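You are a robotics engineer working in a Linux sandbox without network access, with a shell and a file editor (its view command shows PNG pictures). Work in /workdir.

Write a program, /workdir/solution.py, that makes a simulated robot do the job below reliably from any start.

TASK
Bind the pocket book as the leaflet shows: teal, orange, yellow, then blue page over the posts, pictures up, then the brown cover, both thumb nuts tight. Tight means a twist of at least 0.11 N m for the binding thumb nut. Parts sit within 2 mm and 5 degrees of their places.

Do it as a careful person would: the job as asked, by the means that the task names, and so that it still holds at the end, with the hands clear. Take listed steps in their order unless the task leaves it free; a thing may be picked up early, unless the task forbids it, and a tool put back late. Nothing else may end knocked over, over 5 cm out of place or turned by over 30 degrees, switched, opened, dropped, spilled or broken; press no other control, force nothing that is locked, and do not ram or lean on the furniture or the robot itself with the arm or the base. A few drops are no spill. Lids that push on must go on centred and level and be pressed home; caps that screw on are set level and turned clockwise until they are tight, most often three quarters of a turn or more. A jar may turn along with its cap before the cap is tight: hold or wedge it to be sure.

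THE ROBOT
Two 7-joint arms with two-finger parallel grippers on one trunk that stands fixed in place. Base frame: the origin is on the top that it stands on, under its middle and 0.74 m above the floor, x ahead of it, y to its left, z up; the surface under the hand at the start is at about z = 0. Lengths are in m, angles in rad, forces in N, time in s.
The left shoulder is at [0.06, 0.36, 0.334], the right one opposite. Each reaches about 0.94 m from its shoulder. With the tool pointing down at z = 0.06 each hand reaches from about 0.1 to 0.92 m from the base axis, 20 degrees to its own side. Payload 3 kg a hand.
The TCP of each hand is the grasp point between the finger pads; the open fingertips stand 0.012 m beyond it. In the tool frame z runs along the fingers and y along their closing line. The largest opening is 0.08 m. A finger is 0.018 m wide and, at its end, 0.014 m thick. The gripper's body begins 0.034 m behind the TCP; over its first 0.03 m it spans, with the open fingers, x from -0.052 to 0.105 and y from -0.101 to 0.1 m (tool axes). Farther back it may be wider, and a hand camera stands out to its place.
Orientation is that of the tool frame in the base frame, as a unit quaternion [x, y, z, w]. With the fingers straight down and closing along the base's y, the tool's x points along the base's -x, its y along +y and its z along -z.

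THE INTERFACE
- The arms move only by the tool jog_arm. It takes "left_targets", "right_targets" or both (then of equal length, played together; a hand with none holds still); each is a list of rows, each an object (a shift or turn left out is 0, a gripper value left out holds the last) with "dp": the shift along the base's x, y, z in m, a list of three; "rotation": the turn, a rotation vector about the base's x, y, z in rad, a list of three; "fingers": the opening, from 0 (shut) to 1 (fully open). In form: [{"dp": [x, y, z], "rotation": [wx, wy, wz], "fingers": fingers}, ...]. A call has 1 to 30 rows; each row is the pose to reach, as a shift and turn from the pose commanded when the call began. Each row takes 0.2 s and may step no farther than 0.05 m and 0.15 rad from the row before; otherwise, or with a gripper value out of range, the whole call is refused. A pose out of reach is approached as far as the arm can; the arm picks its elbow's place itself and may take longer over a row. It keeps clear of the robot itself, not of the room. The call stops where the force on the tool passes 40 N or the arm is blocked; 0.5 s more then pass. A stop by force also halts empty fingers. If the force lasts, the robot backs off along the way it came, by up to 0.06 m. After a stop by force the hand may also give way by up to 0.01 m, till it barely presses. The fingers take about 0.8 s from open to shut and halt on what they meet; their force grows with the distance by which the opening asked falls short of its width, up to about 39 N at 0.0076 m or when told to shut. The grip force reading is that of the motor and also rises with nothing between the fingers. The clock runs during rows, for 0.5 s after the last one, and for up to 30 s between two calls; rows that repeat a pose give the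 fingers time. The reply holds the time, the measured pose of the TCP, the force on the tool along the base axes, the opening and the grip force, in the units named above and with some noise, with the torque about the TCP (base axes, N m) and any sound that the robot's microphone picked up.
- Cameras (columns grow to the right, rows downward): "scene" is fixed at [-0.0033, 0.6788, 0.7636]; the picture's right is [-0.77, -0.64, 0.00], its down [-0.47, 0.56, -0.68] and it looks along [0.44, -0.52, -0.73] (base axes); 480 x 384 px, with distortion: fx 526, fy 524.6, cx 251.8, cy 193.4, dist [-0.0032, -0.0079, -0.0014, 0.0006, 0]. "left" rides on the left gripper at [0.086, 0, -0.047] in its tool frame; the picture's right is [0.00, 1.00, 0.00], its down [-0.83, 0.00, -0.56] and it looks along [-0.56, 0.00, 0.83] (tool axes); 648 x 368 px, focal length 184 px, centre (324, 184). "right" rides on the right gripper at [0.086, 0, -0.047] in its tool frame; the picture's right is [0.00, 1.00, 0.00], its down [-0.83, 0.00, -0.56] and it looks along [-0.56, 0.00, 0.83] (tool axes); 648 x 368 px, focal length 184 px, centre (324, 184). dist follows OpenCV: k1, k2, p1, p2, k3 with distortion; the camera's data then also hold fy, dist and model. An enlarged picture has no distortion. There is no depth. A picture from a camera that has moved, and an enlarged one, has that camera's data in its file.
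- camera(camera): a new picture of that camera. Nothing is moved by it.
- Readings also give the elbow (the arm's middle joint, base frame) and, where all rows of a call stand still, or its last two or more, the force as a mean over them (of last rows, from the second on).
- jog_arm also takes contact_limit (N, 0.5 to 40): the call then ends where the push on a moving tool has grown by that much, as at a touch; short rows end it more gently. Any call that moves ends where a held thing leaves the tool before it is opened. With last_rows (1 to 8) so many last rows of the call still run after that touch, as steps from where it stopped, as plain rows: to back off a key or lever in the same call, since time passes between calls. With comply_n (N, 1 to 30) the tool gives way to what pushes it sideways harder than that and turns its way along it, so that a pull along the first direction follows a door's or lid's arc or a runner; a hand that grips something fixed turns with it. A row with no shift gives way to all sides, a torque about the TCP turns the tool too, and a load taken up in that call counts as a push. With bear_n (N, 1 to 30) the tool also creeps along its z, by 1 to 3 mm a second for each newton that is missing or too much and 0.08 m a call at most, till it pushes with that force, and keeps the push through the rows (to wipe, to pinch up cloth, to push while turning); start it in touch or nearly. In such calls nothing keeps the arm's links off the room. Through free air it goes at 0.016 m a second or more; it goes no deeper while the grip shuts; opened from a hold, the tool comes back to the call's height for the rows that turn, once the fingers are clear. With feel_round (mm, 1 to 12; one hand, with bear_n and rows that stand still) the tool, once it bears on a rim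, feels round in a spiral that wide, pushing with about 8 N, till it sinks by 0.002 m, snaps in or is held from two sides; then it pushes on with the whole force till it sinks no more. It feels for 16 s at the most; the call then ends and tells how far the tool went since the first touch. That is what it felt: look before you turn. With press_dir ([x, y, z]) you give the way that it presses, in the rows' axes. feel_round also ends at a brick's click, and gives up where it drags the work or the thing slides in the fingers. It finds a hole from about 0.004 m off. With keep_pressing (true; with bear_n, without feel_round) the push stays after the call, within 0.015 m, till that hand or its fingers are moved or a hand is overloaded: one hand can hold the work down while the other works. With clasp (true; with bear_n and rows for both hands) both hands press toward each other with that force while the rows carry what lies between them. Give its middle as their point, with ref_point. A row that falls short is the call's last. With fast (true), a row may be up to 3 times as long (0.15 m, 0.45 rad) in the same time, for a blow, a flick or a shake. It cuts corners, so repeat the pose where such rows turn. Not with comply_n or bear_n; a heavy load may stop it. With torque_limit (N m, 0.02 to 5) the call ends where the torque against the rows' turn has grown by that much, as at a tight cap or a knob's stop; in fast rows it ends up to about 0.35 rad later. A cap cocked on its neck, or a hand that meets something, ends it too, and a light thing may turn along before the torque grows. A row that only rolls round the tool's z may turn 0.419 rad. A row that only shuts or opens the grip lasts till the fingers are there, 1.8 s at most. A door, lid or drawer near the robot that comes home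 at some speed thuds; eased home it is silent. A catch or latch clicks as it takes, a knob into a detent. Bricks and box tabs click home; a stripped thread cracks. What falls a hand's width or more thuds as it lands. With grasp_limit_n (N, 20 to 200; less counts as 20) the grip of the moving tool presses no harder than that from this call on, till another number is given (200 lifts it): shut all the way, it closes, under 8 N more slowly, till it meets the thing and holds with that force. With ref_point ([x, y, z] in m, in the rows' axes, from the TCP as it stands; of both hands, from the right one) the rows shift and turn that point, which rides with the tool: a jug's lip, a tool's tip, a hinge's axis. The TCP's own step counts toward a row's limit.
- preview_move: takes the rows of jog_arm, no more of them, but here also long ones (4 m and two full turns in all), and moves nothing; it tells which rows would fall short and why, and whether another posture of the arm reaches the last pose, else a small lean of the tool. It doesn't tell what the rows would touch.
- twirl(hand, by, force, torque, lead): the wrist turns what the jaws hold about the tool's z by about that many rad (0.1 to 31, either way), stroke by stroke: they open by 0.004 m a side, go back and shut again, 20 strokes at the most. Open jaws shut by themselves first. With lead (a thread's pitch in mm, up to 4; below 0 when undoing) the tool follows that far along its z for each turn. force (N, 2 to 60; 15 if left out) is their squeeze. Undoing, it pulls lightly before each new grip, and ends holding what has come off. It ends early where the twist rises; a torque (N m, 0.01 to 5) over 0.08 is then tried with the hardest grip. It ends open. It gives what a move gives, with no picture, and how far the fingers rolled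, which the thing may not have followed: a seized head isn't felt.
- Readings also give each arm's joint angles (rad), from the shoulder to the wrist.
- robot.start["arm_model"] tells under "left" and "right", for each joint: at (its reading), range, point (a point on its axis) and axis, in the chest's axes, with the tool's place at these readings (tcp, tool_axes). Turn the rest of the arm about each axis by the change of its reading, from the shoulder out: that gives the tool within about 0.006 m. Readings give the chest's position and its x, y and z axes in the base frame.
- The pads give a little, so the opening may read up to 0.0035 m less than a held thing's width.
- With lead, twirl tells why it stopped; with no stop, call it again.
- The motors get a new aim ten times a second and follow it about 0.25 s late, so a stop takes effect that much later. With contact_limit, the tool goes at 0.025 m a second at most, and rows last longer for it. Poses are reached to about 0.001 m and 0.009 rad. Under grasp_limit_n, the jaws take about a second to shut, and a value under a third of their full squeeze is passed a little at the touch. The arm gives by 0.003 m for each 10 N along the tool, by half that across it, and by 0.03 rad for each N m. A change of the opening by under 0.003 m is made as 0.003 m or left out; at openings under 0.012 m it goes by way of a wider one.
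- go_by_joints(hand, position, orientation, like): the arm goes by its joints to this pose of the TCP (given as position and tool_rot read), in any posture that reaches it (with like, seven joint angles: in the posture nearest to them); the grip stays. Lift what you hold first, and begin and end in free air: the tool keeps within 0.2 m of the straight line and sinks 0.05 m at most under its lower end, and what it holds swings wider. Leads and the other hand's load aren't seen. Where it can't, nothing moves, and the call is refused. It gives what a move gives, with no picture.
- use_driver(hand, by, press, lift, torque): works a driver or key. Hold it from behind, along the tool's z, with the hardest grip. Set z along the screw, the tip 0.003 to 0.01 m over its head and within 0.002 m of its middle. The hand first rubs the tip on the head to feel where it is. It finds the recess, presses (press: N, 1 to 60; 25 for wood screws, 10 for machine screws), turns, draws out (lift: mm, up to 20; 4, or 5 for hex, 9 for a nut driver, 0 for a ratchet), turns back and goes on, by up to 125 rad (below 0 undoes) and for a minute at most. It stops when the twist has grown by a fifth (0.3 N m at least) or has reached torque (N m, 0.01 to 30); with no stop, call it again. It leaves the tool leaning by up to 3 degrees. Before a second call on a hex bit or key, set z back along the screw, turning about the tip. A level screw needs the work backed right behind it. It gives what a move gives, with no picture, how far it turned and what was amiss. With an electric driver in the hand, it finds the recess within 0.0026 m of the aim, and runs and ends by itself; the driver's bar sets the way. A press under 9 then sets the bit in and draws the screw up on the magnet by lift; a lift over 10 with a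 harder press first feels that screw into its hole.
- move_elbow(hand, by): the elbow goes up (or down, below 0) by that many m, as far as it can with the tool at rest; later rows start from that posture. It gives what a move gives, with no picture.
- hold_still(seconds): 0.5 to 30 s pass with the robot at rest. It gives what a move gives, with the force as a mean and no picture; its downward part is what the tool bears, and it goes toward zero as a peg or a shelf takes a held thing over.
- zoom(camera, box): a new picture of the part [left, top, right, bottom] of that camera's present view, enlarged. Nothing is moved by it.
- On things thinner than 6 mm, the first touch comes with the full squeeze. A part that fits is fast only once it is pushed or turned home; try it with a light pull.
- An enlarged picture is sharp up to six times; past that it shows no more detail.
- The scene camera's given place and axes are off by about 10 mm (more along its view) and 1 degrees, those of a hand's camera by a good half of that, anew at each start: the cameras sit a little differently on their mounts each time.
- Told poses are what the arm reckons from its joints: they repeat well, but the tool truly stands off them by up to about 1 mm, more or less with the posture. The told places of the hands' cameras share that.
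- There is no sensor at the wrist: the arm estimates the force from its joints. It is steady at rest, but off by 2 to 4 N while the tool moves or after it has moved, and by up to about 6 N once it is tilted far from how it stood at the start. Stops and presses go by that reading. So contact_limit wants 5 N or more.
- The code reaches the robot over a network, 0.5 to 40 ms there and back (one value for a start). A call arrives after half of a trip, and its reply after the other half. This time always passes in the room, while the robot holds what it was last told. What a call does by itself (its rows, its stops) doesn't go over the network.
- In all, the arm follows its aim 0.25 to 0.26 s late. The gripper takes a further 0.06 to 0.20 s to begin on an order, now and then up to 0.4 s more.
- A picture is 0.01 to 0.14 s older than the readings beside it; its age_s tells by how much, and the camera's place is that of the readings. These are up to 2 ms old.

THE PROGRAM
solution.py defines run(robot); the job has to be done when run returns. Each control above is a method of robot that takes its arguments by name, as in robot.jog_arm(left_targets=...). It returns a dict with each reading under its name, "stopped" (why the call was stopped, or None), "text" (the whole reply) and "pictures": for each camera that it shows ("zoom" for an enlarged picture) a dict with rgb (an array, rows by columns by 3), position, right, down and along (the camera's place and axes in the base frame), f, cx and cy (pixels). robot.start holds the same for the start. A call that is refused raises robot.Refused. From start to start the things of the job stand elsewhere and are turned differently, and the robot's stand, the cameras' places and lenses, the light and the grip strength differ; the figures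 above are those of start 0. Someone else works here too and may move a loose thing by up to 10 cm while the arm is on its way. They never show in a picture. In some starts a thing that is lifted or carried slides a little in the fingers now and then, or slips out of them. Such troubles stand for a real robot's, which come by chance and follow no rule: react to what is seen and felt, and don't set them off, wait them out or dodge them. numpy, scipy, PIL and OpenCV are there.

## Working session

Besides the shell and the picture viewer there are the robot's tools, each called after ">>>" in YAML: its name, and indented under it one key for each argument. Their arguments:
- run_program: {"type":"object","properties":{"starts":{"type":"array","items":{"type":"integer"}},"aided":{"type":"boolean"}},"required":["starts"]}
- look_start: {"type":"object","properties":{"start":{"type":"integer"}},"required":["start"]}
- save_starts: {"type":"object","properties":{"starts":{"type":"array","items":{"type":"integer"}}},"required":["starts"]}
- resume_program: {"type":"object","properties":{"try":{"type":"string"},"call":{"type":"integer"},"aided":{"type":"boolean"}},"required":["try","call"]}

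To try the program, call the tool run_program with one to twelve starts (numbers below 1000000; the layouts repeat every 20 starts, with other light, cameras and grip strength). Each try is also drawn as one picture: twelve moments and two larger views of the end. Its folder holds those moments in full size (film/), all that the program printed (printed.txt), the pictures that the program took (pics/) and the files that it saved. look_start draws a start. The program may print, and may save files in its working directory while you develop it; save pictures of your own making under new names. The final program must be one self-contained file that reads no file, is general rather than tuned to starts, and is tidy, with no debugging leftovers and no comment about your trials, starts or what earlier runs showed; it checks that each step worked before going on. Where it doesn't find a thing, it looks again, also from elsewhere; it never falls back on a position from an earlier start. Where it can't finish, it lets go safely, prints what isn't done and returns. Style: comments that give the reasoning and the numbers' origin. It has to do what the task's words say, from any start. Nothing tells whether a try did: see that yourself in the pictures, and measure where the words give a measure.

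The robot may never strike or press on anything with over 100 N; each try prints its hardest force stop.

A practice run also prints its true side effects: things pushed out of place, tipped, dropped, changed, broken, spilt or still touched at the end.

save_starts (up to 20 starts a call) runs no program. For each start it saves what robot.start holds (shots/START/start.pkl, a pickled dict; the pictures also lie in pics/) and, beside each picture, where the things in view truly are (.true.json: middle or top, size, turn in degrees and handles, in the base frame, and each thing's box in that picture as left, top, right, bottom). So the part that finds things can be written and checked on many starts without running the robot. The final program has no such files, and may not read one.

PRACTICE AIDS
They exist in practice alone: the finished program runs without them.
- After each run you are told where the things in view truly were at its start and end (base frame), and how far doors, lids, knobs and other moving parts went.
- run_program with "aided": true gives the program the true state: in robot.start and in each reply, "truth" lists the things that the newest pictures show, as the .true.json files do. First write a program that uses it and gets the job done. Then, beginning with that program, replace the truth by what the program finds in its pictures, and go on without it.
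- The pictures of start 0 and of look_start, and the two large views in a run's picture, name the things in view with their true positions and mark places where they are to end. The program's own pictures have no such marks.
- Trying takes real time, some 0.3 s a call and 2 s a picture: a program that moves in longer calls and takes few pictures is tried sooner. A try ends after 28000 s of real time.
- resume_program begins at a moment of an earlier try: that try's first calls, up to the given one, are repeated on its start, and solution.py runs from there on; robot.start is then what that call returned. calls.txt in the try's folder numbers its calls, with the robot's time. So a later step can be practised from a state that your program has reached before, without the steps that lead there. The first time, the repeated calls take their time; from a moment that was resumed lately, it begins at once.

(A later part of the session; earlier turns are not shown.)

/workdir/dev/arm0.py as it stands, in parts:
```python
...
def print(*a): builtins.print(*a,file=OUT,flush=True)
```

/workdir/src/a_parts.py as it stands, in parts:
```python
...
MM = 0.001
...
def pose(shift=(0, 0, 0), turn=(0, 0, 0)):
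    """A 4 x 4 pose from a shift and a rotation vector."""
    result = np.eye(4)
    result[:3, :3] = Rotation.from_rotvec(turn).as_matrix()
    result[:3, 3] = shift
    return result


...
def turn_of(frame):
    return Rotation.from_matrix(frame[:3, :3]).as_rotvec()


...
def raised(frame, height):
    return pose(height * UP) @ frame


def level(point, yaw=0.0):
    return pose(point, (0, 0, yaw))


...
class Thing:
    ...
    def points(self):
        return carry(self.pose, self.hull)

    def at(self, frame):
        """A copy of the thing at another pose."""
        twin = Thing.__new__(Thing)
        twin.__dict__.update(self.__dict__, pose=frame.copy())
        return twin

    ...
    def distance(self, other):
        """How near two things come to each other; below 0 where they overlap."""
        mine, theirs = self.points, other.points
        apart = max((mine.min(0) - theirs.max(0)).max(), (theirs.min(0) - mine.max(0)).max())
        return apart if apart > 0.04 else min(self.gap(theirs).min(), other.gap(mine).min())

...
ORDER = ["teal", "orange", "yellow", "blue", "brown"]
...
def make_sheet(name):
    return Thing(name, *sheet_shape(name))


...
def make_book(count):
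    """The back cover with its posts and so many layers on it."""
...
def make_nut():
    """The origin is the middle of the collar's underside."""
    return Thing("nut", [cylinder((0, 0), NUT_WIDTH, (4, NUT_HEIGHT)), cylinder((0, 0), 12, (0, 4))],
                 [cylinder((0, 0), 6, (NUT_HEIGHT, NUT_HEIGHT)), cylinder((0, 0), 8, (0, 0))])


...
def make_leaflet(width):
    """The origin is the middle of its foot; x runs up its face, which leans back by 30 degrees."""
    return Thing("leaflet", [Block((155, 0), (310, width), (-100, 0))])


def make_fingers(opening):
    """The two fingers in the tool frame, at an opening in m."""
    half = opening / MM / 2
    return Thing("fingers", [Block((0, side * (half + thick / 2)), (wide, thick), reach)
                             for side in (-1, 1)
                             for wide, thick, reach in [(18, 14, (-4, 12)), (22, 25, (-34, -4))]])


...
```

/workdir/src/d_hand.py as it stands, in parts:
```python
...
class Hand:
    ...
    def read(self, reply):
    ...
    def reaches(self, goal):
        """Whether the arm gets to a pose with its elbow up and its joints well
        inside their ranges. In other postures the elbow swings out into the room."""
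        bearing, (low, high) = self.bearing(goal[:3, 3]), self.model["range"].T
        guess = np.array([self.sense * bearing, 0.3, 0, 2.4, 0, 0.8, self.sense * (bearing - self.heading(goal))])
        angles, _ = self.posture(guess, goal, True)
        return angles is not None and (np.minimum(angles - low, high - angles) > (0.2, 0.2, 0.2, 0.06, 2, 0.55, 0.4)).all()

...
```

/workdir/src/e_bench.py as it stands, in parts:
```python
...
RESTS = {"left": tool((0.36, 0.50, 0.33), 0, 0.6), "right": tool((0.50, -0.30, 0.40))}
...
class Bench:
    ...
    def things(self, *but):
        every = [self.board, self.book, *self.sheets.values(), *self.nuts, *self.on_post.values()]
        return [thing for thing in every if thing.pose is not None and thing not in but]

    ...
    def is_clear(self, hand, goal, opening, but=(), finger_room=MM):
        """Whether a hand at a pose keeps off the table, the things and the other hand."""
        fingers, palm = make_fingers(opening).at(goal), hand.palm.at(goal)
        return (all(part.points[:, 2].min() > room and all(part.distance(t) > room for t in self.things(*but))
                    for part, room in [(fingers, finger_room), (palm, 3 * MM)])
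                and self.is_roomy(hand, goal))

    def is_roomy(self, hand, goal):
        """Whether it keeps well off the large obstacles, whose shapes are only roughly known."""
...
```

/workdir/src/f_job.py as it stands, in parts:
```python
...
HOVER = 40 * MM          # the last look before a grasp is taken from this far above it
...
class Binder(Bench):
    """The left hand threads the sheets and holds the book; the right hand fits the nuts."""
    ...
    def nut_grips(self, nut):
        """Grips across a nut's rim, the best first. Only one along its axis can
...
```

```bash
cd /workdir
awk '/STAGE nuts/{f=1} f' runs/039_start21/dbg.txt | grep -v "posts \[\| track \| book 0\.\|preview" | cut -c1-200 | head -70; echo; awk '/STAGE nuts/{f=1} f' runs/039_start38/dbg.txt | grep -v "posts \[\| track \| book 0\.\|preview" | cut -c1-200 | head -40
```

```text
123 120.2 STAGE nuts leaflet@[509.1 126.3   0.    2.1 -60.    3.6] cpu 25
141 129.0    swivel right [ 0.9   0.64  0.3   1.72 -0.33  1.11 -0.21] [ 0.2  -0.15  0.54]
142 130.3    newkey right hand out of reach, approached as far as the arm can row 1
142 130.3    raised [ 0.9   0.64  0.3   1.72 -0.33  1.11 -0.21] [ 0.2  -0.15  0.54] [ 0.64 -0.17  0.17 -0.14  0.19  0.14]
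146 130.3    no way to right [273.3  199.3   95.76 154.7  -41.45  56.47]
155 139.1 calibrated right [ 0.02 -2.12 -5.98  0.4  -0.41  0.2 ] [0.86 0.84 0.82 0.81 0.76 0.84] book@[320.1 172.6  18.2  -0.6   0.1  -0.6] err[ 0.1 -2.2 -1.1] yaw -0.6 tilt 1/0 board@[320.3 173.2  -0
155 139.1 book miss 0.8
160 156.6 nuts [(1.75, [0.443, -0.123, 0.0]), (1.58, [0.211, -0.034, 0.0]), (0.59, [0.695, 0.094, 0.0]), (0.5, [0.665, 0.119, 0.0])]
166 164.0 found 0.83 nut@[ 444.3 -121.7   -1.1   -1.1   -1.4   -0. ] err[ 0.2 -1.6 -1.1] tilt 2/0
170 166.4 grip [ -0.    -0.    18.   -46.59 173.87   0.  ] 0.038 at [ 444.39 -121.45   17.03   46.44 -173.32    0.66]
178 178.6 held nut [  -1.81    0.86   17.88   45.76 -173.5     0.11] 0.01
181 182.1 offered 3.69 None
185 185.8 gap 4.69 rel 156 nz 51 book -1
193 196.5 gap 4.66 rel 269 nz 50 book 0
200 205.9 gap 3.95 rel 27 nz 50 book 0
207 216.0 gap 3.35 rel 142 nz 49 book 0
214 225.8 gap 2.82 rel 257 nz 48 book -1
222 237.1 gap 2.44 rel 10 nz 48 book -1
230 247.8 gap 1.72 rel 123 nz 47 book -1
231 248.8 book miss 2.3
231 248.8    swivel right [ 0.57  0.59  0.62  2.03 -0.54  0.68 -2.49] [ 0.23 -0.19  0.56]
232 250.2    raised [ 1.01  0.49  0.17  2.06 -0.14  0.61 -2.76] [ 0.17 -0.17  0.57] [ 0.28 -0.08 -0.07  0.09 -0.19  0.11]
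238 257.9 nuts [(1.42, [0.213, -0.034, 0.0]), (0.56, [0.544, 0.234, 0.0]), (0.45, [0.531, 0.268, 0.0]), (0.44, [0.532, 0.034, 0.0])]
244 265.4 found 0.82 nut@[217.  -33.7   5.2 -66.8 -12.1 134.7] err[ 0.5 -1.2 -0.5] tilt 52/50
244 265.4 SETBACK there is no room for the fingers at the nut
257 277.2 book miss 1.4
262 280.2 nuts [(1.5, [0.213, -0.034, 0.0]), (0.43, [0.532, 0.259, 0.0]), (0.41, [0.532, 0.028, 0.0]), (-0.38, [0.338, 0.142, 0.018])]
268 287.3 found 0.83 nut@[217.3 -33.7   5.1 -67.  -12.6 134.7] err[ 0.8 -1.2 -0.5] tilt 52/50
268 287.3 SETBACK there is no room for the fingers at the nut
281 299.0 book miss 1.5
286 301.4 nuts [(1.59, [0.21, -0.034, 0.0]), (0.53, [0.577, 0.033, 0.0]), (0.49, [0.665, 0.119, 0.0]), (0.46, [0.695, 0.094, 0.0])]
292 308.8 found 0.82 nut@[217.2 -33.7   5.2 -66.9 -13.  134.8] err[ 0.7 -1.2 -0.5] tilt 52/50
292 308.8 SETBACK there is no room for the fingers at the nut
305 320.6 book miss 1.4
310 324.1 nuts [(1.42, [0.213, -0.034, 0.0]), (0.52, [0.534, 0.236, 0.0]), (0.52, [0.532, 0.034, 0.0]), (0.44, [0.573, 0.071, 0.0])]
316 331.7 found 0.81 nut@[216.9 -33.8   5.5 -67.  -12.6 134.6] err[ 0.5 -1.3 -0.2] tilt 52/50
316 331.7 SETBACK there is no room for the fingers at the nut
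329 343.9 book miss 1.5
334 346.9 nuts [(1.51, [0.211, -0.034, 0.0]), (0.5, [0.532, 0.259, 0.0]), (0.43, [0.532, 0.028, 0.0]), (-0.37, [0.338, 0.141, 0.018])]
340 354.0 found 0.84 nut@[217.3 -33.9   4.6 -67.  -12.2 134.6] err[ 0.8 -1.3 -1. ] tilt 52/50
340 354.0 SETBACK there is no room for the fingers at the nut
353 365.5 book miss 1.3
358 367.9 nuts [(1.59, [0.21, -0.034, 0.0]), (0.57, [0.695, 0.094, 0.0]), (0.49, [0.578, 0.033, 0.0]), (0.47, [0.665, 0.119, 0.0])]
364 374.9 found 0.81 nut@[216.9 -33.5   5.4 -66.8 -12.6 134.8] err[ 0.4 -1.  -0.3] tilt 52/50
364 374.9 SETBACK there is no room for the fingers at the nut
377 386.9 book miss 1.5
382 390.4 nuts [(1.4, [0.213, -0.034, 0.0]), (0.53, [0.534, 0.236, 0.0]), (0.46, [0.532, 0.034, 0.0]), (0.4, [0.531, 0.268, 0.0])]
388 397.9 found 0.82 nut@[217.1 -33.9   5.3 -77.9   7.2 160. ] err[ 0.7 -1.3 -0.4] tilt 52/50
388 397.9 SETBACK there is no room for the fingers at the nut
389 401.8    elbow would reach -0.498
389 401.8    elbow would reach -0.521
389 401.8    elbow would reach -0.568
389 401.8    elbow would reach -0.55
389 401.8    elbow would reach -0.483
389 401.8    elbow would reach -0.485
389 401.8    swivel right [ 1.5  -0.01 -0.4   2.83 -0.01  0.33  1.11] [ 0.1  -0.29  0.65]
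390 402.9    raised [ 1.5  -0.01 -0.4   2.83 -0.01  0.33  1.11] [ 0.1  -0.29  0.65] [0.09 0.45 0.01 0.08 0.   0.16]
390 402.9    elbow would reach -0.498
390 402.9    elbow would reach -0.521
390 402.9    elbow would reach -0.568
390 402.9    elbow would reach -0.55
390 402.9    elbow would reach -0.483
390 402.9    elbow would reach -0.485
390 402.9    no way to right [ 500. -300.  400.    0.  180.    0.]
390 402.9 END elbows {'left': [array([0.05, 0.24, 0.55]), array([0.27, 0.4 , 0.66])], 'right': [array([ 0.03, -0.38,  0.37]), array([ 0.25, -0.08,  0.66])]} cpu 89

123 119.1 STAGE nuts leaflet@[516.9 159.1   0.    1.  -60.    1.8] cpu 25
141 127.9    swivel right [ 0.9   0.65  0.3   1.72 -0.33  1.11 -0.21] [ 0.2  -0.15  0.54]
142 129.2    newkey right hand out of reach, approached as far as the arm can row 1
142 129.2    raised [ 0.9   0.65  0.3   1.71 -0.33  1.11 -0.21] [ 0.2  -0.15  0.54] [ 0.08  0.04 -0.61 -0.27  0.05 -0.04]
146 129.2    no way to right [274.7  201.19  95.99 154.7  -41.45  56.47]
151 129.2    swivel right [ 0.9   0.65  0.3   1.71 -0.33  1.11 -0.21] [ 0.2  -0.15  0.54]
152 130.7    raised [ 0.9   0.65  0.3   1.71 -0.33  1.11 -0.21] [ 0.2  -0.15  0.54] [ 0.08  0.04 -0.61 -0.27  0.05 -0.04]
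157 130.7    no way to right [289.04 192.91 104.81 161.92 -43.39  41.35]
161 130.7    swivel right [ 0.9   0.65  0.3   1.71 -0.33  1.11 -0.21] [ 0.2  -0.15  0.54]
162 132.3    raised [ 0.9   0.65  0.3   1.71 -0.33  1.11 -0.21] [ 0.2  -0.15  0.54] [ 0.08  0.04 -0.61 -0.27  0.05 -0.04]
166 132.3    no way to right [293.62 220.48  95.99 132.33 -76.4   48.3 ]
175 141.1 calibrated right [-6.84 -2.36 -1.38 -0.4   0.75 -0.13] [0.82 0.85 0.84 0.84 0.8  0.83] book@[320.8 174.7  18.5  -0.2  -0.   -0.3] err[ 0.8 -0.3 -0.8] yaw -0.3 tilt 0/0 board@[320.5 174.1   0
175 141.1 book miss 0.7
180 158.6 nuts [(1.69, [0.507, -0.079, 0.0]), (1.45, [0.233, -0.013, 0.009]), (0.51, [0.681, 0.176, 0.0]), (0.46, [0.589, 0.077, 0.0])]
186 167.9 found 0.81 nut@[507.6 -79.6  -0.9  -1.7   0.8  -0. ] err[ 0.7 -1.4 -0.9] tilt 2/0
199 186.9 SETBACK there is no room for the fingers at the nut
212 204.2 book miss 0.9
217 208.0 nuts [(1.64, [0.508, -0.081, 0.0]), (0.74, [0.235, -0.018, 0.009]), (0.57, [0.547, 0.281, 0.0]), (0.43, [0.541, 0.077, 0.0])]
223 217.3 found 0.81 nut@[507.7 -79.6  -1.1  -2.1   0.6  -0. ] err[ 0.7 -1.4 -1.1] tilt 2/0
236 235.1 SETBACK there is no room for the fingers at the nut
249 252.0 book miss 0.9
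254 255.2 nuts [(1.7, [0.507, -0.081, 0.0]), (0.84, [0.233, -0.015, 0.009]), (0.43, [0.545, 0.303, 0.0]), (0.43, [0.658, 0.35, 0.0])]
260 264.4 found 0.83 nut@[507.7 -79.6  -1.1  -1.9   0.5  -0. ] err[ 0.8 -1.4 -1.1] tilt 2/0
269 277.1 SETBACK there is no room for the fingers at the nut
282 295.3 book miss 0.8
287 298.1 nuts [(1.66, [0.505, -0.079, 0.0]), (1.49, [0.233, -0.013, 0.009]), (0.5, [0.681, 0.176, 0.0]), (0.46, [0.589, 0.079, 0.0])]
293 307.1 found 0.81 nut@[507.6 -79.6  -0.7  -2.4   0.7  -0. ] err[ 0.6 -1.3 -0.7] tilt 2/0
302 319.8 SETBACK there is no room for the fingers at the nut
315 337.5 book miss 0.7
320 341.2 nuts [(1.66, [0.508, -0.081, 0.0]), (0.7, [0.235, -0.018, 0.009]), (0.55, [0.547, 0.28, 0.0]), (0.42, [0.541, 0.077, 0.0])]
326 350.9 found 0.82 nut@[507.6 -79.5  -0.9  -2.3   0.6  -0. ] err[ 0.7 -1.3 -0.9] tilt 2/0
339 368.6 SETBACK there is no room for the fingers at the nut
352 385.9 book miss 0.6
357 389.1 nuts [(1.73, [0.507, -0.081, 0.0]), (0.86, [0.233, -0.015, 0.009]), (0.45, [0.546, 0.304, 0.0]), (0.42, [0.561, 0.266, 0.0])]
363 398.4 found 0.81 nut@[507.7 -79.8  -1.   -2.5   0.7  -0. ] err[ 0.8 -1.5 -1. ] tilt 3/0
372 411.1 SETBACK there is no room for the fingers at the nut
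385 429.1 book miss 0.8
390 431.8 nuts [(1.71, [0.505, -0.079, 0.0]), (1.45, [0.233, -0.013, 0.009]), (0.53, [0.678, 0.179, 0.0]), (0.45, [0.589, 0.079, 0.0])]
396 441.2 found 0.82 nut@[507.6 -79.6  -1.   -1.9   0.7  -0. ] err[ 0.6 -1.3 -1. ] tilt 2/0
409 459.0 SETBACK there is no room for the fingers at the nut
```

```bash
cd /workdir && awk '$1>=186 && $1<=199' runs/039_start38/dbg.txt | cut -c1-200; echo; awk '/STAGE nuts/{f=1} f' runs/039_start37/dbg.txt | grep -v "posts \[\| track \| book 0\.\|preview" | cut -c1-170
```

```text
186 167.9 found 0.81 nut@[507.6 -79.6  -0.9  -1.7   0.8  -0. ] err[ 0.7 -1.4 -0.9] tilt 2/0
191 177.2 track 0.85 moved [ 0.19  1.25 -0.81 -1.29  0.59 -0.  ] nut@[507.8 -78.4  -0.8  -1.3   0.6  -0. ] err[ 0.8 -0.2 -0.8] tilt 1/0
195 182.2 track 0.87 moved [ 0.36  0.32 -0.63 -1.13  0.29 -0.  ] nut@[508.1 -78.1  -1.4  -1.1   0.3  -0. ] err[ 1.2  0.1 -1.4] tilt 1/0
199 186.9 track 0.87 moved [ 0.34  0.43 -0.31 -0.78  0.12 -0.  ] nut@[508.5 -77.6  -1.8  -0.8   0.1  -0. ] err[ 1.5  0.5 -1.8] tilt 1/0
199 186.9 SETBACK there is no room for the fingers at the nut

123 119.4 STAGE nuts leaflet@[481.7 169.6   0.   -1.  -60.   -1.8] cpu 25
143 128.9    swivel right [ 0.79  0.59  0.52  1.9  -0.59  1.03 -0.44] [ 0.2  -0.16  0.56]
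144 130.4    newkey right hand out of reach, approached as far as the arm can row 1
144 130.4    raised [ 0.95  0.55  0.34  1.9  -0.48  0.99 -0.51] [ 0.17 -0.16  0.56] [ 0.15 -0.3   0.11 -0.03 -0.04 -0.01]
150 130.4    no way to right [226.27 197.74  97.51 154.7  -41.45  56.47]
156 130.4    swivel right [ 0.95  0.55  0.34  1.9  -0.48  0.99 -0.51] [ 0.17 -0.16  0.56]
157 132.0    raised [ 0.95  0.55  0.34  1.9  -0.48  0.99 -0.51] [ 0.17 -0.16  0.56] [ 0.16 -0.39  0.22 -0.08  0.12 -0.02]
163 132.0    no way to right [240.7  189.41 106.19 161.92 -43.39  41.35]
172 140.0 calibrated right [-1.72  1.62 12.84  0.15  0.1   0.29] [0.84 0.82 0.82 0.82 0.8  0.83] book@[272.6 171.6  18.6   0.3   0.   -0.5] err[ 1.6 -0.4 -0.7] yaw -0.5 t
172 140.0 book miss 1.3
177 157.2 nuts [(1.78, [0.25, -0.127, 0.009]), (1.2, [0.683, 0.107, 0.0]), (1.1, [0.384, -0.093, 0.0]), (0.53, [0.539, 0.085, 0.0])]
183 167.0 found 0.79 nut@[ 251.  -126.8    8.5    2.5   -1.6   -0.1] err[ 1.8  0.9 -0.5] tilt 3/0
187 170.8 grip [   1.79   -0.     17.82 -179.1     0.     17.97] 0.038 at [ 251.18 -127.91   25.87 -178.87   -0.07   15.54]
192 176.5 stand [208.9  -27.69  10.22  -0.23  -0.     0.39] -0.19
203 186.2 found 0.78 nut@[210.9 -27.4   8.4  -1.7  -2.1  -0. ] err[ 1.6  0.8 -0.6] tilt 3/0
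207 188.1 grip [   0.     -0.     18.   -155.88   90.      0.  ] 0.038 at [209.91 -26.46  26.05 155.28 -89.65   2.44]
214 197.3 held nut [  -0.91    1.13   18.25 -155.87   89.54   -1.33] 0.017
217 200.4    move right at [234.3  189.6   63.   159.16  84.08  -0.18] miss [-0.07 -0.03  4.47] F [ 0.3 -1.4  0.8] stopped in row 5 (right hand): the force on the tool ch
217 200.4 offered 1.53 stopped in row 5 (right hand): the force on the tool changed by as much as was asked; the commanded pose now lies on the row's line, as far along a
219 201.5 held nut [  -0.62    0.98   18.39 -155.99   89.6    -1.58] 0.019
222 204.9 offered 3.89 None
226 208.6 gap 4.5 rel 12 nz 51 book -1
234 219.5 gap 4.49 rel 125 nz 50 book -1
241 228.8 gap 3.99 rel 244 nz 50 book -2
248 238.6 gap 3.43 rel 1 nz 49 book -3
255 248.6 gap 2.74 rel 118 nz 48 book -6
263 260.1 gap 2.13 rel 234 nz 48 book -9
270 269.6 gap 1.65 rel 348 nz 47 book -10
271 271.2 book miss 18.0
277 278.8 nuts [(0.92, [0.385, -0.094, 0.0]), (0.43, [0.514, 0.289, 0.0]), (0.41, [0.499, 0.081, 0.0]), (-0.32, [0.297, 0.146, 0.009])]
277 278.8    swivel right [ 1.14 -0.12 -0.9   2.11  0.07  1.69  0.26] [ 0.13 -0.37  0.65]
278 281.0    raised [ 1.14 -0.12 -0.9   2.11  0.07  1.69  0.26] [ 0.13 -0.37  0.65] [-0.18  0.13  0.21 -0.12  0.14 -0.26]
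284 287.1 found 0.77 nut@[377.7 -92.7  10.   -1.6  88.9   1.6] err[ 1.7  0.6 -0.9] tilt 89/90
288 293.4 grip [ -8.39   0.    12.26 148.56  -0.   101.64] 0.038 at [389.25 -92.64  18.4  176.31   3.38 -33.98]
293 298.6 stand [ 396.62 -173.14    3.34   17.4    16.37  -92.64] 0.8
304 313.3 found 0.82 nut@[ 398.4 -172.6   -0.    -2.5   -1.8   -0. ] err[ 2.2 -0.3 -0. ] tilt 3/0
308 315.2 grip [  -0.     -0.     18.   -127.28  127.28    0.  ] 0.038 at [ 398.27 -171.47   17.14  127.   -127.     -0.27]
315 325.4 held nut [  -0.35    0.63   18.36 -127.11  126.94    0.11] 0.006
318 329.0    move right at [325.   181.3   62.7  164.85  71.99  -0.18] miss [-0.15  0.42  3.96] F [-0.5 -2.3  0.2] stopped in row 7 (right hand): the force on the tool ch
318 329.0 offered 2.04 stopped in row 7 (right hand): the force on the tool changed by as much as was asked; the commanded pose now lies on the row's line, as far along a
322 332.2 gap 4.52 rel 109 nz 51 book -10
330 343.0 gap 4.54 rel 221 nz 50 book -10
335 349.7 SETBACK the book has turned along with the nut
348 358.4 book miss 30.9
358 369.1 book miss 1.0
363 379.0 gap 2.25 rel 343 nz 50 book -1
371 390.2 gap 2.1 rel 95 nz 49 book -1
379 400.9 gap 1.74 rel 210 nz 48 book -2
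380 401.8 STAGE tighten leaflet@[481.7 169.6   0.   -1.  -60.   -1.8] err[ -96.7   -1.3 -132.2] yaw -1.0 tilt 60/0 cpu 67
380 401.8 work pose [263.69 171.9   18.64   0.     0.    28.65] room 10
380 401.8 book miss 41.1
390 413.9 book miss 2.0
401 433.3 holding 59.2 [ 3.45 -0.7   0.6 ] [0.26 0.33 0.59]
406 437.2 gap 1.03 rel 348 nz 47 book 27
410 440.4    stroke 20 21.3 21.3 rel 288 nz 47 book 27
415 445.3    stroke 20 21.3 21.2 rel 227 nz 47 book 27
420 450.0    stroke 20 21.2 21.2 rel 166 nz 47 book 27
425 454.9    stroke 20 21.2 21.2 rel 105 nz 47 book 27
430 459.5    stroke 20 21.2 21.2 rel 44 nz 47 book 27
435 464.1    stroke 20 21.2 21.2 rel 343 nz 46 book 27
440 468.7    stroke 20 21.1 21.1 rel 283 nz 46 book 27
445 473.5    stroke 20 21.1 21.1 rel 222 nz 46 book 27
450 478.1    stroke 20 21.1 21.1 rel 161 nz 46 book 27
455 482.9    stroke 20 21.0 21.0 rel 99 nz 46 book 28
466 494.8    stroke 20 21.0 20.9 20.9 20.9 20.9 20.9 20.9 20.9 rel 39 nz 46 book 28
478 505.8    stroke 20 21.0 21.0 21.0 21.1 21.3 21.1 20.9 20.9 21.0 rel 10 nz 46 book 28
489 517.4    stroke 36 21.1 21.3 20.9 20.9 21.2 21.2 20.9 20.9 rel 9 nz 46 book 28
500 529.0    stroke 36 21.0 21.3 21.1 20.9 21.2 21.2 20.9 20.9 rel 8 nz 46 book 28
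504 533.0 gap at end -0.23 rel 8 nz 46 book 28
509 539.8 work pose [ 263.69  171.9    18.64   -0.     -0.   -151.35] room 10
509 539.8 book miss 129.8
519 558.1 book miss 2.7
530 580.1 holding 52.6 [ 0.95 -1.14  1.87] [0.25 0.33 0.6 ]
535 584.1 gap 1.93 rel 210 nz 48 book 208
539 587.5    stroke 20 21.0 21.0 rel 150 nz 48 book 208
544 592.1    stroke 20 20.9 20.9 rel 88 nz 48 book 208
549 596.9    stroke 20 20.9 20.8 rel 27 nz 48 book 208
554 601.8    stroke 20 20.8 20.8 rel 326 nz 48 book 208
559 606.6    stroke 20 20.8 20.8 rel 265 nz 48 book 208
564 611.4    stroke 20 20.8 20.8 rel 205 nz 48 book 208
569 616.2    stroke 20 20.8 20.8 rel 145 nz 47 book 208
574 621.0    stroke 20 20.8 20.8 rel 85 nz 47 book 208
579 626.0    stroke 20 20.8 20.8 rel 25 nz 47 book 208
584 631.0    stroke 20 20.8 20.8 rel 324 nz 47 book 208
589 635.6    stroke 20 20.8 20.8 rel 264 nz 47 book 208
594 640.5    stroke 20 20.8 20.8 rel 204 nz 47 book 208
599 645.3    stroke 20 20.8 20.8 rel 144 nz 47 book 208
604 649.9    stroke 20 20.8 20.8 rel 84 nz 46 book 208
609 654.5    stroke 20 20.8 20.8 rel 23 nz 46 book 208
614 659.7    stroke 20 20.8 20.8 rel 323 nz 46 book 208
625 671.0    stroke 20 20.8 20.8 20.8 20.8 20.8 20.8 20.8 20.8 rel 263 nz 46 book 208
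637 681.8    stroke 20 20.9 20.8 20.8 20.8 20.8 20.8 20.8 20.8 20.8 rel 203 nz 46 book 208
648 693.2    stroke 20 20.8 20.8 20.8 20.8 20.8 20.8 20.8 20.8 rel 143 nz 46 book 208
660 704.2    stroke 20 20.8 20.8 20.8 20.8 20.8 20.8 20.8 20.8 20.8 rel 83 nz 46 book 208
671 715.7    stroke 20 20.8 20.8 20.8 20.8 20.8 20.8 20.8 20.8 rel 24 nz 46 book 208
683 726.7    stroke 20 20.8 20.8 20.8 20.8 20.8 20.8 20.8 20.8 20.8 rel 326 nz 45 book 208
694 738.2    stroke 20 20.8 20.8 20.8 20.8 20.8 20.8 20.8 20.8 rel 267 nz 45 book 208
706 749.0    stroke 20 20.8 20.8 20.8 20.8 20.8 20.8 20.8 21.2 21.2 rel 223 nz 45 book 208
717 760.2    stroke 36 21.2 20.9 21.0 21.3 21.1 20.9 21.2 21.2 rel 223 nz 45 book 208
728 771.9    stroke 36 21.2 20.9 21.0 21.3 21.1 20.9 21.1 21.2 rel 223 nz 45 book 208
732 775.8 gap at end -1.02 rel 223 nz 45 book 208
737 782.6 work pose [263.69 171.9   18.64   0.     0.    28.65] room 10
737 782.6 book miss 130.5
747 797.9 book miss 2.9
758 816.4 holding 59.3 [ 1.96 -0.32  1.07] [0.26 0.33 0.59]
763 820.3 gap 0.25 rel 8 nz 46 book 28
767 823.7    stroke 20 20.9 20.9 rel 307 nz 46 book 28
772 828.5    stroke 20 20.9 20.9 rel 247 nz 46 book 28
777 833.3    stroke 20 20.9 21.0 rel 188 nz 45 book 28
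782 838.0    stroke 20 21.0 21.1 rel 175 nz 45 book 28
793 849.2    stroke 20 21.1 20.8 21.1 21.2 20.9 20.9 21.2 21.2 rel 174 nz 45 book 28
804 860.7    stroke 36 21.2 20.9 21.0 21.3 21.0 20.9 21.2 21.2 rel 172 nz 45 book 28
815 872.2    stroke 36 21.2 20.9 20.9 21.3 21.1 20.9 21.1 21.2 rel 171 nz 45 book 28
819 876.1 gap at end -0.77 rel 171 nz 45 book 28
824 883.0 book miss 35.8
834 893.5 book miss 0.3
835 895.0    swivel right [ 1.85  0.51 -0.66  2.13  0.51  0.67  0.85] [ 0.05 -0.14  0.58]
836 896.6    raised [ 1.25  0.4  -0.06  2.15  0.04  0.59  1.17] [ 0.13 -0.17  0.59] [-0.29 -0.14  0.04  0.08 -0.    0.01]
838 900.4    swivel right [ 0.76 -0.42 -0.55  2.26 -0.22  1.25  0.32] [ 0.04 -0.44  0.65]
839 901.5    raised [ 0.52 -0.38 -0.34  2.27 -0.13  1.24  0.24] [ 0.03 -0.41  0.66] [-0.07  0.28 -0.1  -0.19  0.1  -0.  ]
839 901.5 END elbows {'left': [array([-0.05,  0.23,  0.57]), array([0.26, 0.39, 0.66])], 'right': [array([-0.02, -0.44,  0.42]), array([ 0.23, -0.09,  0.66])]} cpu 80
```

View /workdir/runs/039_start38/film.png

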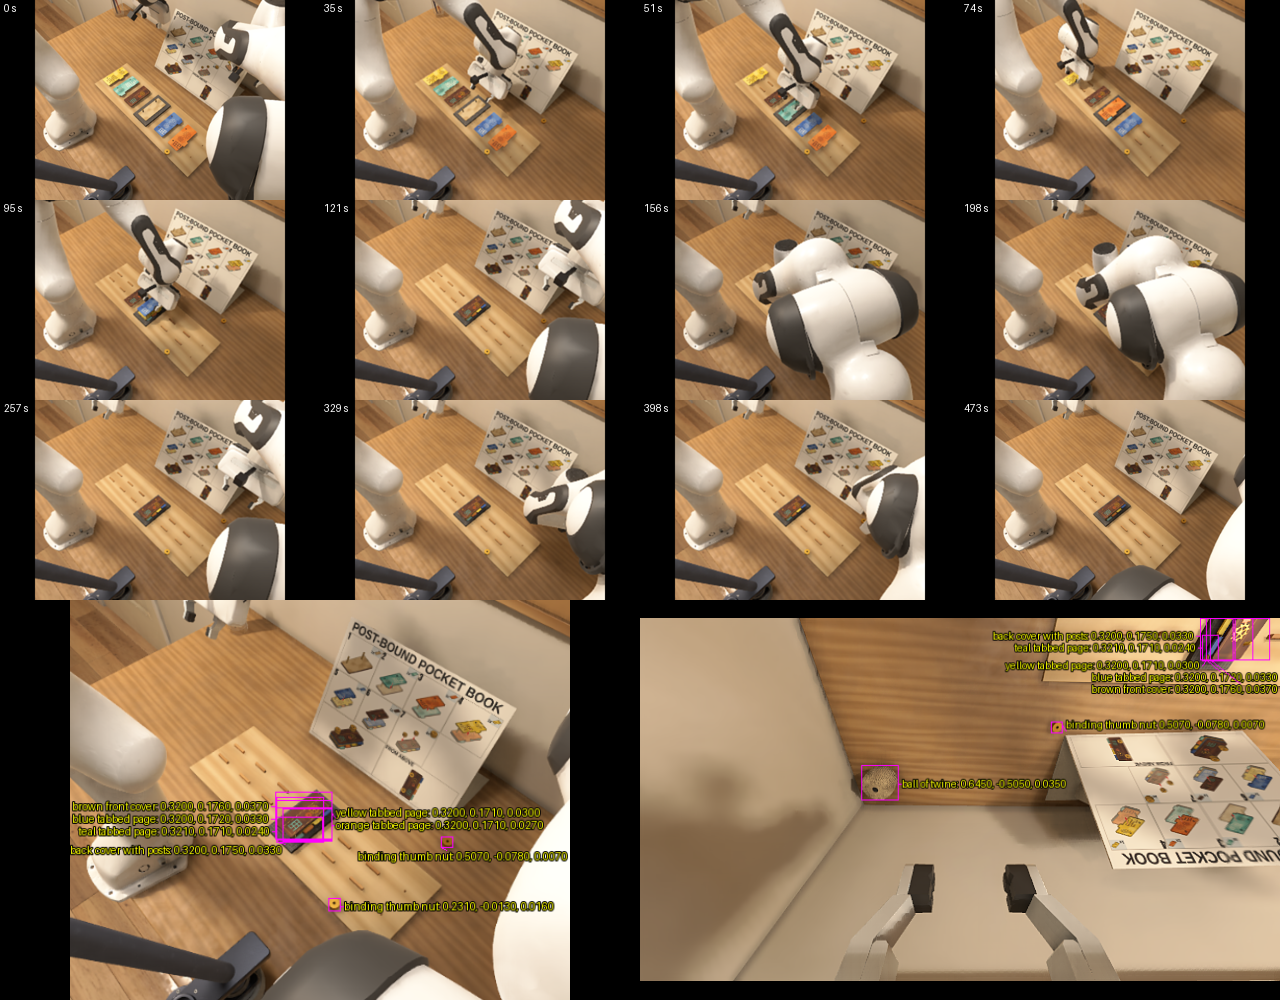

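```bash
cd /workdir
cat > dev/plan.py <<'EOF'
"""offline planning harness: Binder with a mock robot and true poses"""
import sys,glob,pickle,json,time,types
import numpy as np
src=''.join(open(f).read() for f in sorted(glob.glob('/workdir/src/*.py')))
exec(compile(src,'src','exec'))
np.set_printoptions(precision=2,suppress=True,linewidth=200)
def p6(T): return np.r_[T[:3,3]*1000,np.degrees(turn_of(T))]
VERB=[False]
def dev_note(*a):
    if VERB[0]: print(*a)
def dev_move(*a): pass
class Mock:
    class Refused(Exception): pass
    def __init__(s,n): s.start=pickle.load(open(f'/workdir/shots/{n}/start.pkl','rb'))
    def preview_move(s,**k): return dict(text='ok')
def truths(n):
    out={}
    for f in glob.glob(f'/workdir/shots/{n}/pics/*.true.json'):
        d=json.load(open(f)); d=d if isinstance(d,list) else d.get('things',d)
        for t in d: out[(t['name'],tuple(np.round(t['centre'],2)))]=t
    return list(out.values())
def setup(n,bound=5):
    b=Binder(Mock(n)); T=truths(n)
    bd=[t for t in T if 'board' in t['name']][0]; c=np.array(bd['centre']); yaw=np.radians(bd['yaw']+90)
    b.board.pose=level((c[0],c[1],0),yaw); b.home=level((c[0],c[1],0.019),yaw)
    b.bound=bound; b.book=make_book(bound).at(b.home); b.posts=b.home.copy()
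    ys=dict(orange=-.186,blue=-.102,brown=.102,teal=.186,yellow=.270)
    b.sheets={k:make_sheet(k).at(b.board.pose@pose((0,ys[k],.017))) for k in ORDER[bound:]}
    lf=[t for t in T if 'leaflet' in t['name']]
    if lf:
        lf=lf[0]; b.leaflet=make_leaflet(440).at(level((*lf['centre'][:2],0),np.radians(lf['yaw']+90))@pose((-.097,0,0),(0,-np.pi/3,0)))
    for h in (b.left,b.right): h.pose=RESTS[h.side].copy(); h.aim=h.pose.copy()
    return b,[t for t in T if 'nut' in t['name']]
EOF
cat > dev/t16.py <<'EOF'
exec(open('/workdir/dev/plan.py').read())
b,N=setup(1); print(N[0].keys()); print(N[0])
for n in range(20):
    b,N=setup(n); print(n,p6(b.home)[:2],p6(b.leaflet.pose)[:2] if b.leaflet else None,[(np.round(t['centre'],3).tolist(),t['tilt']) for t in N])
EOF
python3 dev/t16.py
```

```text
Traceback (most recent call last):
  File "/workdir/dev/t16.py", line 2, in <module>
    b,N=setup(1); print(N[0].keys()); print(N[0])
        ~~~~~^^^
  File "<string>", line 24, in setup
IndexError: list index out of range
```

```bash
cd /workdir && ls shots/1 shots/1/pics; python3 -c "
import json,glob
for f in glob.glob('shots/1/**/*.true.json',recursive=True): print(f, open(f).read()[:900])" | head -60
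```

```text
shots/1:
pics
start.pkl

shots/1/pics:
000_left.json
000_left.png
000_left.true.json
000_right.json
000_right.png
000_right.true.json
000_scene.json
000_scene.png
000_scene.true.json
shots/1/pics/000_scene.true.json {"time_s": 0.0, "things": [{"name": "back cover with posts", "centre": [0.32, 0.175, 0.033], "size": [0.052, 0.12, 0.027], "yaw": -90.0, "tilt": 0, "foot_top_z": [0.019, 0.047], "box": [219, 195, 268, 231]}, {"name": "teal tabbed page", "centre": [0.32, 0.357, 0.019], "size": [0.06, 0.12, 0.003], "yaw": -90.0, "tilt": 0, "foot_top_z": [0.017, 0.02], "box": [184, 152, 229, 184]}, {"name": "orange tabbed page", "centre": [0.32, -0.015, 0.019], "size": [0.06, 0.12, 0.003], "yaw": -90.0, "tilt": 0, "foot_top_z": [0.017, 0.02], "box": [261, 247, 314, 290]}, {"name": "yellow tabbed page", "centre": [0.32, 0.441, 0.019], "size": [0.06, 0.12, 0.003], "yaw": -90.0, "tilt": 0, "foot_top_z": [0.017, 0.02], "box": [169, 135, 214, 163]}, {"name": "blue tabbed page", "centre": [0.32, 0.069, 0.019], "size": [0.06, 0.12, 0.003], "yaw": -90.0, "tilt": 0, "foot_top_z": [0.017, 0.02], "box": [242, 223, 293
shots/1/pics/000_right.true.json {"time_s": 0.0, "things": [{"name": "back cover with posts", "centre": [0.32, 0.175, 0.033], "size": [0.052, 0.12, 0.027], "yaw": -90.0, "tilt": 0, "foot_top_z": [0.019, 0.047]}, {"name": "teal tabbed page", "centre": [0.32, 0.357, 0.019], "size": [0.06, 0.12, 0.003], "yaw": -90.0, "tilt": 0, "foot_top_z": [0.017, 0.02]}, {"name": "orange tabbed page", "centre": [0.32, -0.015, 0.019], "size": [0.06, 0.12, 0.003], "yaw": -90.0, "tilt": 0, "foot_top_z": [0.017, 0.02]}, {"name": "yellow tabbed page", "centre": [0.32, 0.441, 0.019], "size": [0.06, 0.12, 0.003], "yaw": -90.0, "tilt": 0, "foot_top_z": [0.017, 0.02]}, {"name": "blue tabbed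 page", "centre": [0.32, 0.069, 0.019], "size": [0.06, 0.12, 0.003], "yaw": -90.0, "tilt": 0, "foot_top_z": [0.017, 0.02]}, {"name": "brown front cover", "centre": [0.32, 0.277, 0.019], "size": [0.052, 0.12, 0.004], "yaw": -90.0, "tilt": 0, "foot_top_z": [0.01
shots/1/pics/000_left.true.json {"time_s": 0.0, "things": [{"name": "back cover with posts", "centre": [0.32, 0.175, 0.033], "size": [0.052, 0.12, 0.027], "yaw": -90.0, "tilt": 0, "foot_top_z": [0.019, 0.047], "box": [112, 0, 158, 20]}, {"name": "teal tabbed page", "centre": [0.32, 0.357, 0.019], "size": [0.06, 0.12, 0.003], "yaw": -90.0, "tilt": 0, "foot_top_z": [0.017, 0.02], "box": [249, 0, 288, 20]}, {"name": "orange tabbed page", "centre": [0.32, -0.015, 0.019], "size": [0.06, 0.12, 0.003], "yaw": -90.0, "tilt": 0, "foot_top_z": [0.017, 0.02], "box": [0, 0, 31, 20]}, {"name": "yellow tabbed page", "centre": [0.32, 0.441, 0.019], "size": [0.06, 0.12, 0.003], "yaw": -90.0, "tilt": 0, "foot_top_z": [0.017, 0.02], "box": [310, 0, 348, 20]}, {"name": "blue tabbed page", "centre": [0.32, 0.069, 0.019], "size": [0.06, 0.12, 0.003], "yaw": -90.0, "tilt": 0, "foot_top_z": [0.017, 0.02], "box": [34, 0, 89, 20]}, {"name": "b
```

```bash
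cd /workdir && python3 - <<'EOF'
import json,glob
d=json.load(open('shots/1/pics/000_scene.true.json'))
for t in d['things']: print({k:v for k,v in t.items() if k!='box'})
EOF
sed -i "s/bd=\[t for t in T if 'board' in t\['name'\]\]\[0\]/bd=[t for t in T if 'back cover' in t['name']][0]/" dev/plan.py; python3 dev/t16.py
```

```text
{'name': 'back cover with posts', 'centre': [0.32, 0.175, 0.033], 'size': [0.052, 0.12, 0.027], 'yaw': -90.0, 'tilt': 0, 'foot_top_z': [0.019, 0.047]}
{'name': 'teal tabbed page', 'centre': [0.32, 0.357, 0.019], 'size': [0.06, 0.12, 0.003], 'yaw': -90.0, 'tilt': 0, 'foot_top_z': [0.017, 0.02]}
{'name': 'orange tabbed page', 'centre': [0.32, -0.015, 0.019], 'size': [0.06, 0.12, 0.003], 'yaw': -90.0, 'tilt': 0, 'foot_top_z': [0.017, 0.02]}
{'name': 'yellow tabbed page', 'centre': [0.32, 0.441, 0.019], 'size': [0.06, 0.12, 0.003], 'yaw': -90.0, 'tilt': 0, 'foot_top_z': [0.017, 0.02]}
{'name': 'blue tabbed page', 'centre': [0.32, 0.069, 0.019], 'size': [0.06, 0.12, 0.003], 'yaw': -90.0, 'tilt': 0, 'foot_top_z': [0.017, 0.02]}
{'name': 'brown front cover', 'centre': [0.32, 0.277, 0.019], 'size': [0.052, 0.12, 0.004], 'yaw': -90.0, 'tilt': 0, 'foot_top_z': [0.017, 0.021]}
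{'name': 'binding thumb nut', 'centre': [0.212, -0.032, 0.01], 'size': [0.022, 0.022, 0.014], 'yaw': 151.0, 'tilt': 51, 'foot_top_z': [-0.005, 0.025]}
{'name': 'binding thumb nut', 'centre': [0.444, -0.12, 0.007], 'size': [0.022, 0.022, 0.014], 'yaw': -135.0, 'tilt': 0, 'foot_top_z': [0.0, 0.014]}
{'name': 'binding leaflet', 'centre': [0.604, 0.131, 0.133], 'size': [0.42, 0.193, 0.265], 'yaw': -86.0, 'tilt': 0, 'foot_top_z': [0.0, 0.265]}
dict_keys(['name', 'centre', 'size', 'yaw', 'tilt', 'foot_top_z'])
{'name': 'binding thumb nut', 'centre': [0.212, -0.032, 0.01], 'size': [0.022, 0.022, 0.014], 'yaw': 151.0, 'tilt': 51, 'foot_top_z': [-0.005, 0.025]}
0 [320. 125.] [511.01  67.31] [([0.309, -0.173, 0.016], 0), ([0.399, -0.151, 0.016], 0)]
1 [320. 175.] [507.24 124.23] [([0.212, -0.032, 0.01], 51), ([0.444, -0.12, 0.007], 0)]
2 [322. 127.] [507.13  89.08] [([0.262, -0.146, 0.016], 0), ([0.418, -0.158, 0.016], 0)]
3 [320. 125.] [526.13  79.92] [([0.23, 0.148, 0.016], 0), ([0.474, -0.119, 0.007], 0)]
4 [270.  75.] [467.01  60.31] [([0.18, -0.035, 0.016], 0), ([0.422, -0.17, 0.007], 0)]
5 [320. 111.] [507.01  89.69] [([0.26, -0.184, 0.016], 0), ([0.418, -0.133, 0.016], 0)]
6 [270.  25.] [469.06  62.39] [([0.156, -0.041, 0.007], 0), ([0.356, -0.377, 0.007], 0)]
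7 [320. 225.] [526. 356.] [([0.227, 0.138, 0.016], 0), ([0.37, -0.028, 0.016], 0)]
8 [270. 175.] [458.24 210.77] [([0.243, -0.128, 0.016], 0), ([0.432, -0.094, 0.007], 0)]
9 [320. 125.] [521.06 112.61] [([0.204, 0.047, 0.007], 0), ([0.379, -0.17, 0.016], 0)]
10 [320. 125.] [513.  67.] [([0.224, -0.121, 0.016], 0), ([0.343, -0.204, 0.007], 0)]
11 [320. 125.] [514.06 119.39] [([0.429, -0.257, 0.007], 0)]
12 [270.  75.] [480.01  28.69] [([0.153, 0.059, 0.007], 0), ([0.351, -0.228, 0.016], 0)]
13 [320. 125.] [518.13  42.92] [([0.392, -0.257, 0.007], 0)]
14 [320. 175.] [528. 278.] [([0.202, -0.018, 0.007], 0), ([0.357, -0.183, 0.007], 0)]
15 [320.  75.] [508.24  25.77] [([0.261, -0.172, 0.016], 0), ([0.429, -0.229, 0.009], 20)]
16 [320.  25.] [525.01  30.69] [([0.204, -0.135, 0.007], 0), ([0.318, -0.336, 0.007], 0)]
17 [272. 172.] [480.01 168.69] [([0.249, -0.128, 0.016], 0), ([0.383, -0.093, 0.011], 90)]
18 [320. 175.] [517.06 162.61] [([0.231, -0.013, 0.016], 0), ([0.507, -0.078, 0.007], 0)]
19 [320. 125.] [516.06 166.61] [([0.209, 0.126, 0.009], 39), ([0.439, -0.203, 0.007], 0)]
```

```bash
cd /workdir && cat > dev/t17.py <<'EOF'
exec(open('/workdir/dev/plan.py').read())
from collections import Counter
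def why(b,hand,thing,grip):
    goal=thing.pose@grip.pose
    f,p=make_fingers(grip.opening).at(goal),hand.palm.at(goal)
    if f.points[:,2].min()<MM: return 'finger-table'
    if p.points[:,2].min()<3*MM: return 'palm-table'
    for t in b.things():
        if f.distance(t)<MM: return 'finger-'+t.name
        if p.distance(t)<3*MM: return 'palm-'+t.name
    if not b.is_roomy(hand,goal): return 'roomy'
    if not b.is_clear(hand,goal,grip.width,[thing]): return 'closed'
    if not hand.reaches(goal): return 'reach'
    if not hand.reaches(raised(goal,HOVER)): return 'reach-hover'
    if not all(b.is_clear(hand, raised(goal, up * MM), grip.opening) for up in (6, 15, 28)): return 'up'
    return 'OK'
for n,P in [(1,pose((.217,-.0337,.0052),np.radians([-66.8,-12.1,134.7]))),(18,level((.5078,-.0784,0)))]:
    b,N=setup(n); nut=make_nut().at(P); b.nuts=[nut]
    if n==18: b.leaflet=make_leaflet(460).at(pose((.5169,.1591,0),np.radians([1,-60,1.8])))
    print('axis',P[:3,2])
    G=b.nut_grips(nut); W=[why(b,b.right,nut,g) for g in G]; print(len(G),Counter(W))
    for g,w in list(zip(G,W))[:400]:
        if w in('OK','reach','reach-hover','up'): print(w,p6(nut.pose@g.pose),round(g.opening,3),'pitch %.1f'%np.arccos(-g.pose[2,2]))
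EOF
python3 dev/t17.py | cut -c1-150 | head -70; grep -h "truly, at the start" runs/008_start13/*.txt 2>/dev/null | head -2; python3 -c "
import pickle
R=pickle.load(open('runs/039_start38/views.pkl','rb')); print(R[-1].keys())"
```

```text
axis [-0.78  0.08  0.62]
200 Counter({'finger-table': 96, 'finger-board': 36, 'reach': 32, 'palm-table': 20, 'OK': 10, 'closed': 6})
reach [205.68 -32.52  18.68 172.72  -9.01  44.23] 0.038 pitch 0.4
reach [208.87 -32.85  21.73   9.07 173.96  -0.46] 0.038 pitch 0.8
reach [204.21 -32.36  17.66 166.92  -8.71  61.06] 0.038 pitch 0.2
reach [206.73 -32.63  21.29   8.48 162.53  -1.29] 0.038 pitch 0.6
OK [209.11 -31.19  19.57  -6.02 173.84 -17.61] 0.03 pitch 0.8
reach [208.77 -34.52  19.57  23.92 171.21  16.59] 0.03 pitch 0.8
reach [204.72 -32.42  20.43   7.88 151.1   -2.02] 0.038 pitch 0.4
OK [208.92 -30.8   21.52  -6.02 173.84 -17.61] 0.038 pitch 0.8
reach [208.5  -34.86  21.52  23.92 171.21  16.59] 0.038 pitch 0.8
reach [205.68 -32.52  18.68 172.72  -9.01  44.23] 0.03 pitch 0.4
reach [208.87 -32.85  21.73   9.07 173.96  -0.46] 0.03 pitch 0.8
reach [204.72 -32.42  20.43 172.72  -9.01  44.23] 0.038 pitch 0.4
reach [204.21 -32.36  17.66 166.92  -8.71  61.06] 0.03 pitch 0.2
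reach [206.73 -32.63  21.29   8.48 162.53  -1.29] 0.03 pitch 0.6
reach [202.92 -32.23  19.19 166.92  -8.71  61.06] 0.038 pitch 0.2
reach [204.72 -32.42  20.43   7.88 151.1   -2.02] 0.03 pitch 0.4
OK [208.92 -30.8   21.52  -6.02 173.84 -17.61] 0.03 pitch 0.8
reach [208.5  -34.86  21.52  23.92 171.21  16.59] 0.03 pitch 0.8
reach [206.77 -31.01  21.12  -7.31 162.5  -15.97] 0.03 pitch 0.6
reach [206.44 -34.21  21.12  24.05 160.02  13.34] 0.03 pitch 0.6
reach [204.72 -32.42  20.43 172.72  -9.01  44.23] 0.03 pitch 0.4
reach [202.92 -32.23  19.19 166.92  -8.71  61.06] 0.03 pitch 0.2
OK [ 211.11  -30.68   21.48    4.21 -172.78   18.02] 0.038 pitch 1.0
reach [ 210.61  -35.44   21.48  -22.31 -172.56  -19.03] 0.038 pitch 1.0
reach [206.73 -32.63  21.29 176.84  -9.22  26.85] 0.038 pitch 0.6
OK [ 211.11  -30.68   21.48    4.21 -172.78   18.02] 0.03 pitch 1.0
reach [ 210.61  -35.44   21.48  -22.31 -172.56  -19.03] 0.03 pitch 1.0
reach [206.73 -32.63  21.29 176.84  -9.22  26.85] 0.03 pitch 0.6
reach [ 206.44  -34.21   21.12 -166.79   25.07  -26.24] 0.03 pitch 0.6
reach [206.77 -31.01  21.12 166.96   7.51  24.43] 0.03 pitch 0.6
reach [208.87 -32.85  21.73 179.22  -9.35   9.09] 0.038 pitch 0.8
reach [ 208.77  -34.52   19.57 -167.17   23.36   -9.38] 0.03 pitch 0.8
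OK [209.11 -31.19  19.57 168.18   5.82   7.62] 0.03 pitch 0.8
reach [ 208.5   -34.86   21.52 -167.17   23.36   -9.38] 0.038 pitch 0.8
OK [208.92 -30.8   21.52 168.18   5.82   7.62] 0.038 pitch 0.8
reach [208.87 -32.85  21.73 179.22  -9.35   9.09] 0.03 pitch 0.8
reach [ 208.5   -34.86   21.52 -167.17   23.36   -9.38] 0.03 pitch 0.8
OK [208.92 -30.8   21.52 168.18   5.82   7.62] 0.03 pitch 0.8
reach [ 210.61  -35.44   21.48 -165.99   21.46    7.3 ] 0.038 pitch 1.0
OK [211.11 -30.68  21.48 167.81   4.08  -9.19] 0.038 pitch 1.0
reach [ 210.61  -35.44   21.48 -165.99   21.46    7.3 ] 0.03 pitch 1.0
OK [211.11 -30.68  21.48 167.81   4.08  -9.19] 0.03 pitch 1.0
axis [0. 0. 1.]
864 Counter({'roomy': 572, 'palm-table': 144, 'finger-table': 96, 'reach': 40, 'palm-board': 12})
reach [505.32 -80.88  17.29 -60.61 146.32  12.29] 0.038 pitch 0.4
reach [506.05 -81.44  17.29 -79.68 138.02  16.15] 0.038 pitch 0.4
reach [ 506.05  -81.44   17.29 -143.81  -83.03  -29.15] 0.038 pitch 0.4
reach [ 502.89  -79.72   16.43 -166.43  -21.91  -51.48] 0.038 pitch 0.6
reach [ 503.4   -80.94   16.43 -158.47  -42.46  -49.02] 0.038 pitch 0.6
reach [505.32 -80.88  17.29 -60.61 146.32  12.29] 0.03 pitch 0.4
reach [ 504.21  -81.99   16.43 -148.36  -61.45  -45.89] 0.038 pitch 0.6
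reach [506.05 -81.44  17.29 -79.68 138.02  16.15] 0.03 pitch 0.4
reach [ 505.26  -82.8    16.43 -136.36  -78.73  -42.18] 0.038 pitch 0.6
reach [503.66 -79.51  19.13 -20.52 155.88   4.16] 0.038 pitch 0.4
reach [504.09 -80.54  19.13 -40.8  152.28   8.27] 0.038 pitch 0.4
reach [504.77 -81.43  19.13 -60.61 146.32  12.29] 0.038 pitch 0.4
reach [505.66 -82.11  19.13 -79.68 138.02  16.15] 0.038 pitch 0.4
dict_keys(['call', 'side', 'told', 'f', 'centre', 'tool', 'opening', 'correction', 'wood', 'truth', 'bound', 'things', 'leaflet', 'posts'])
```

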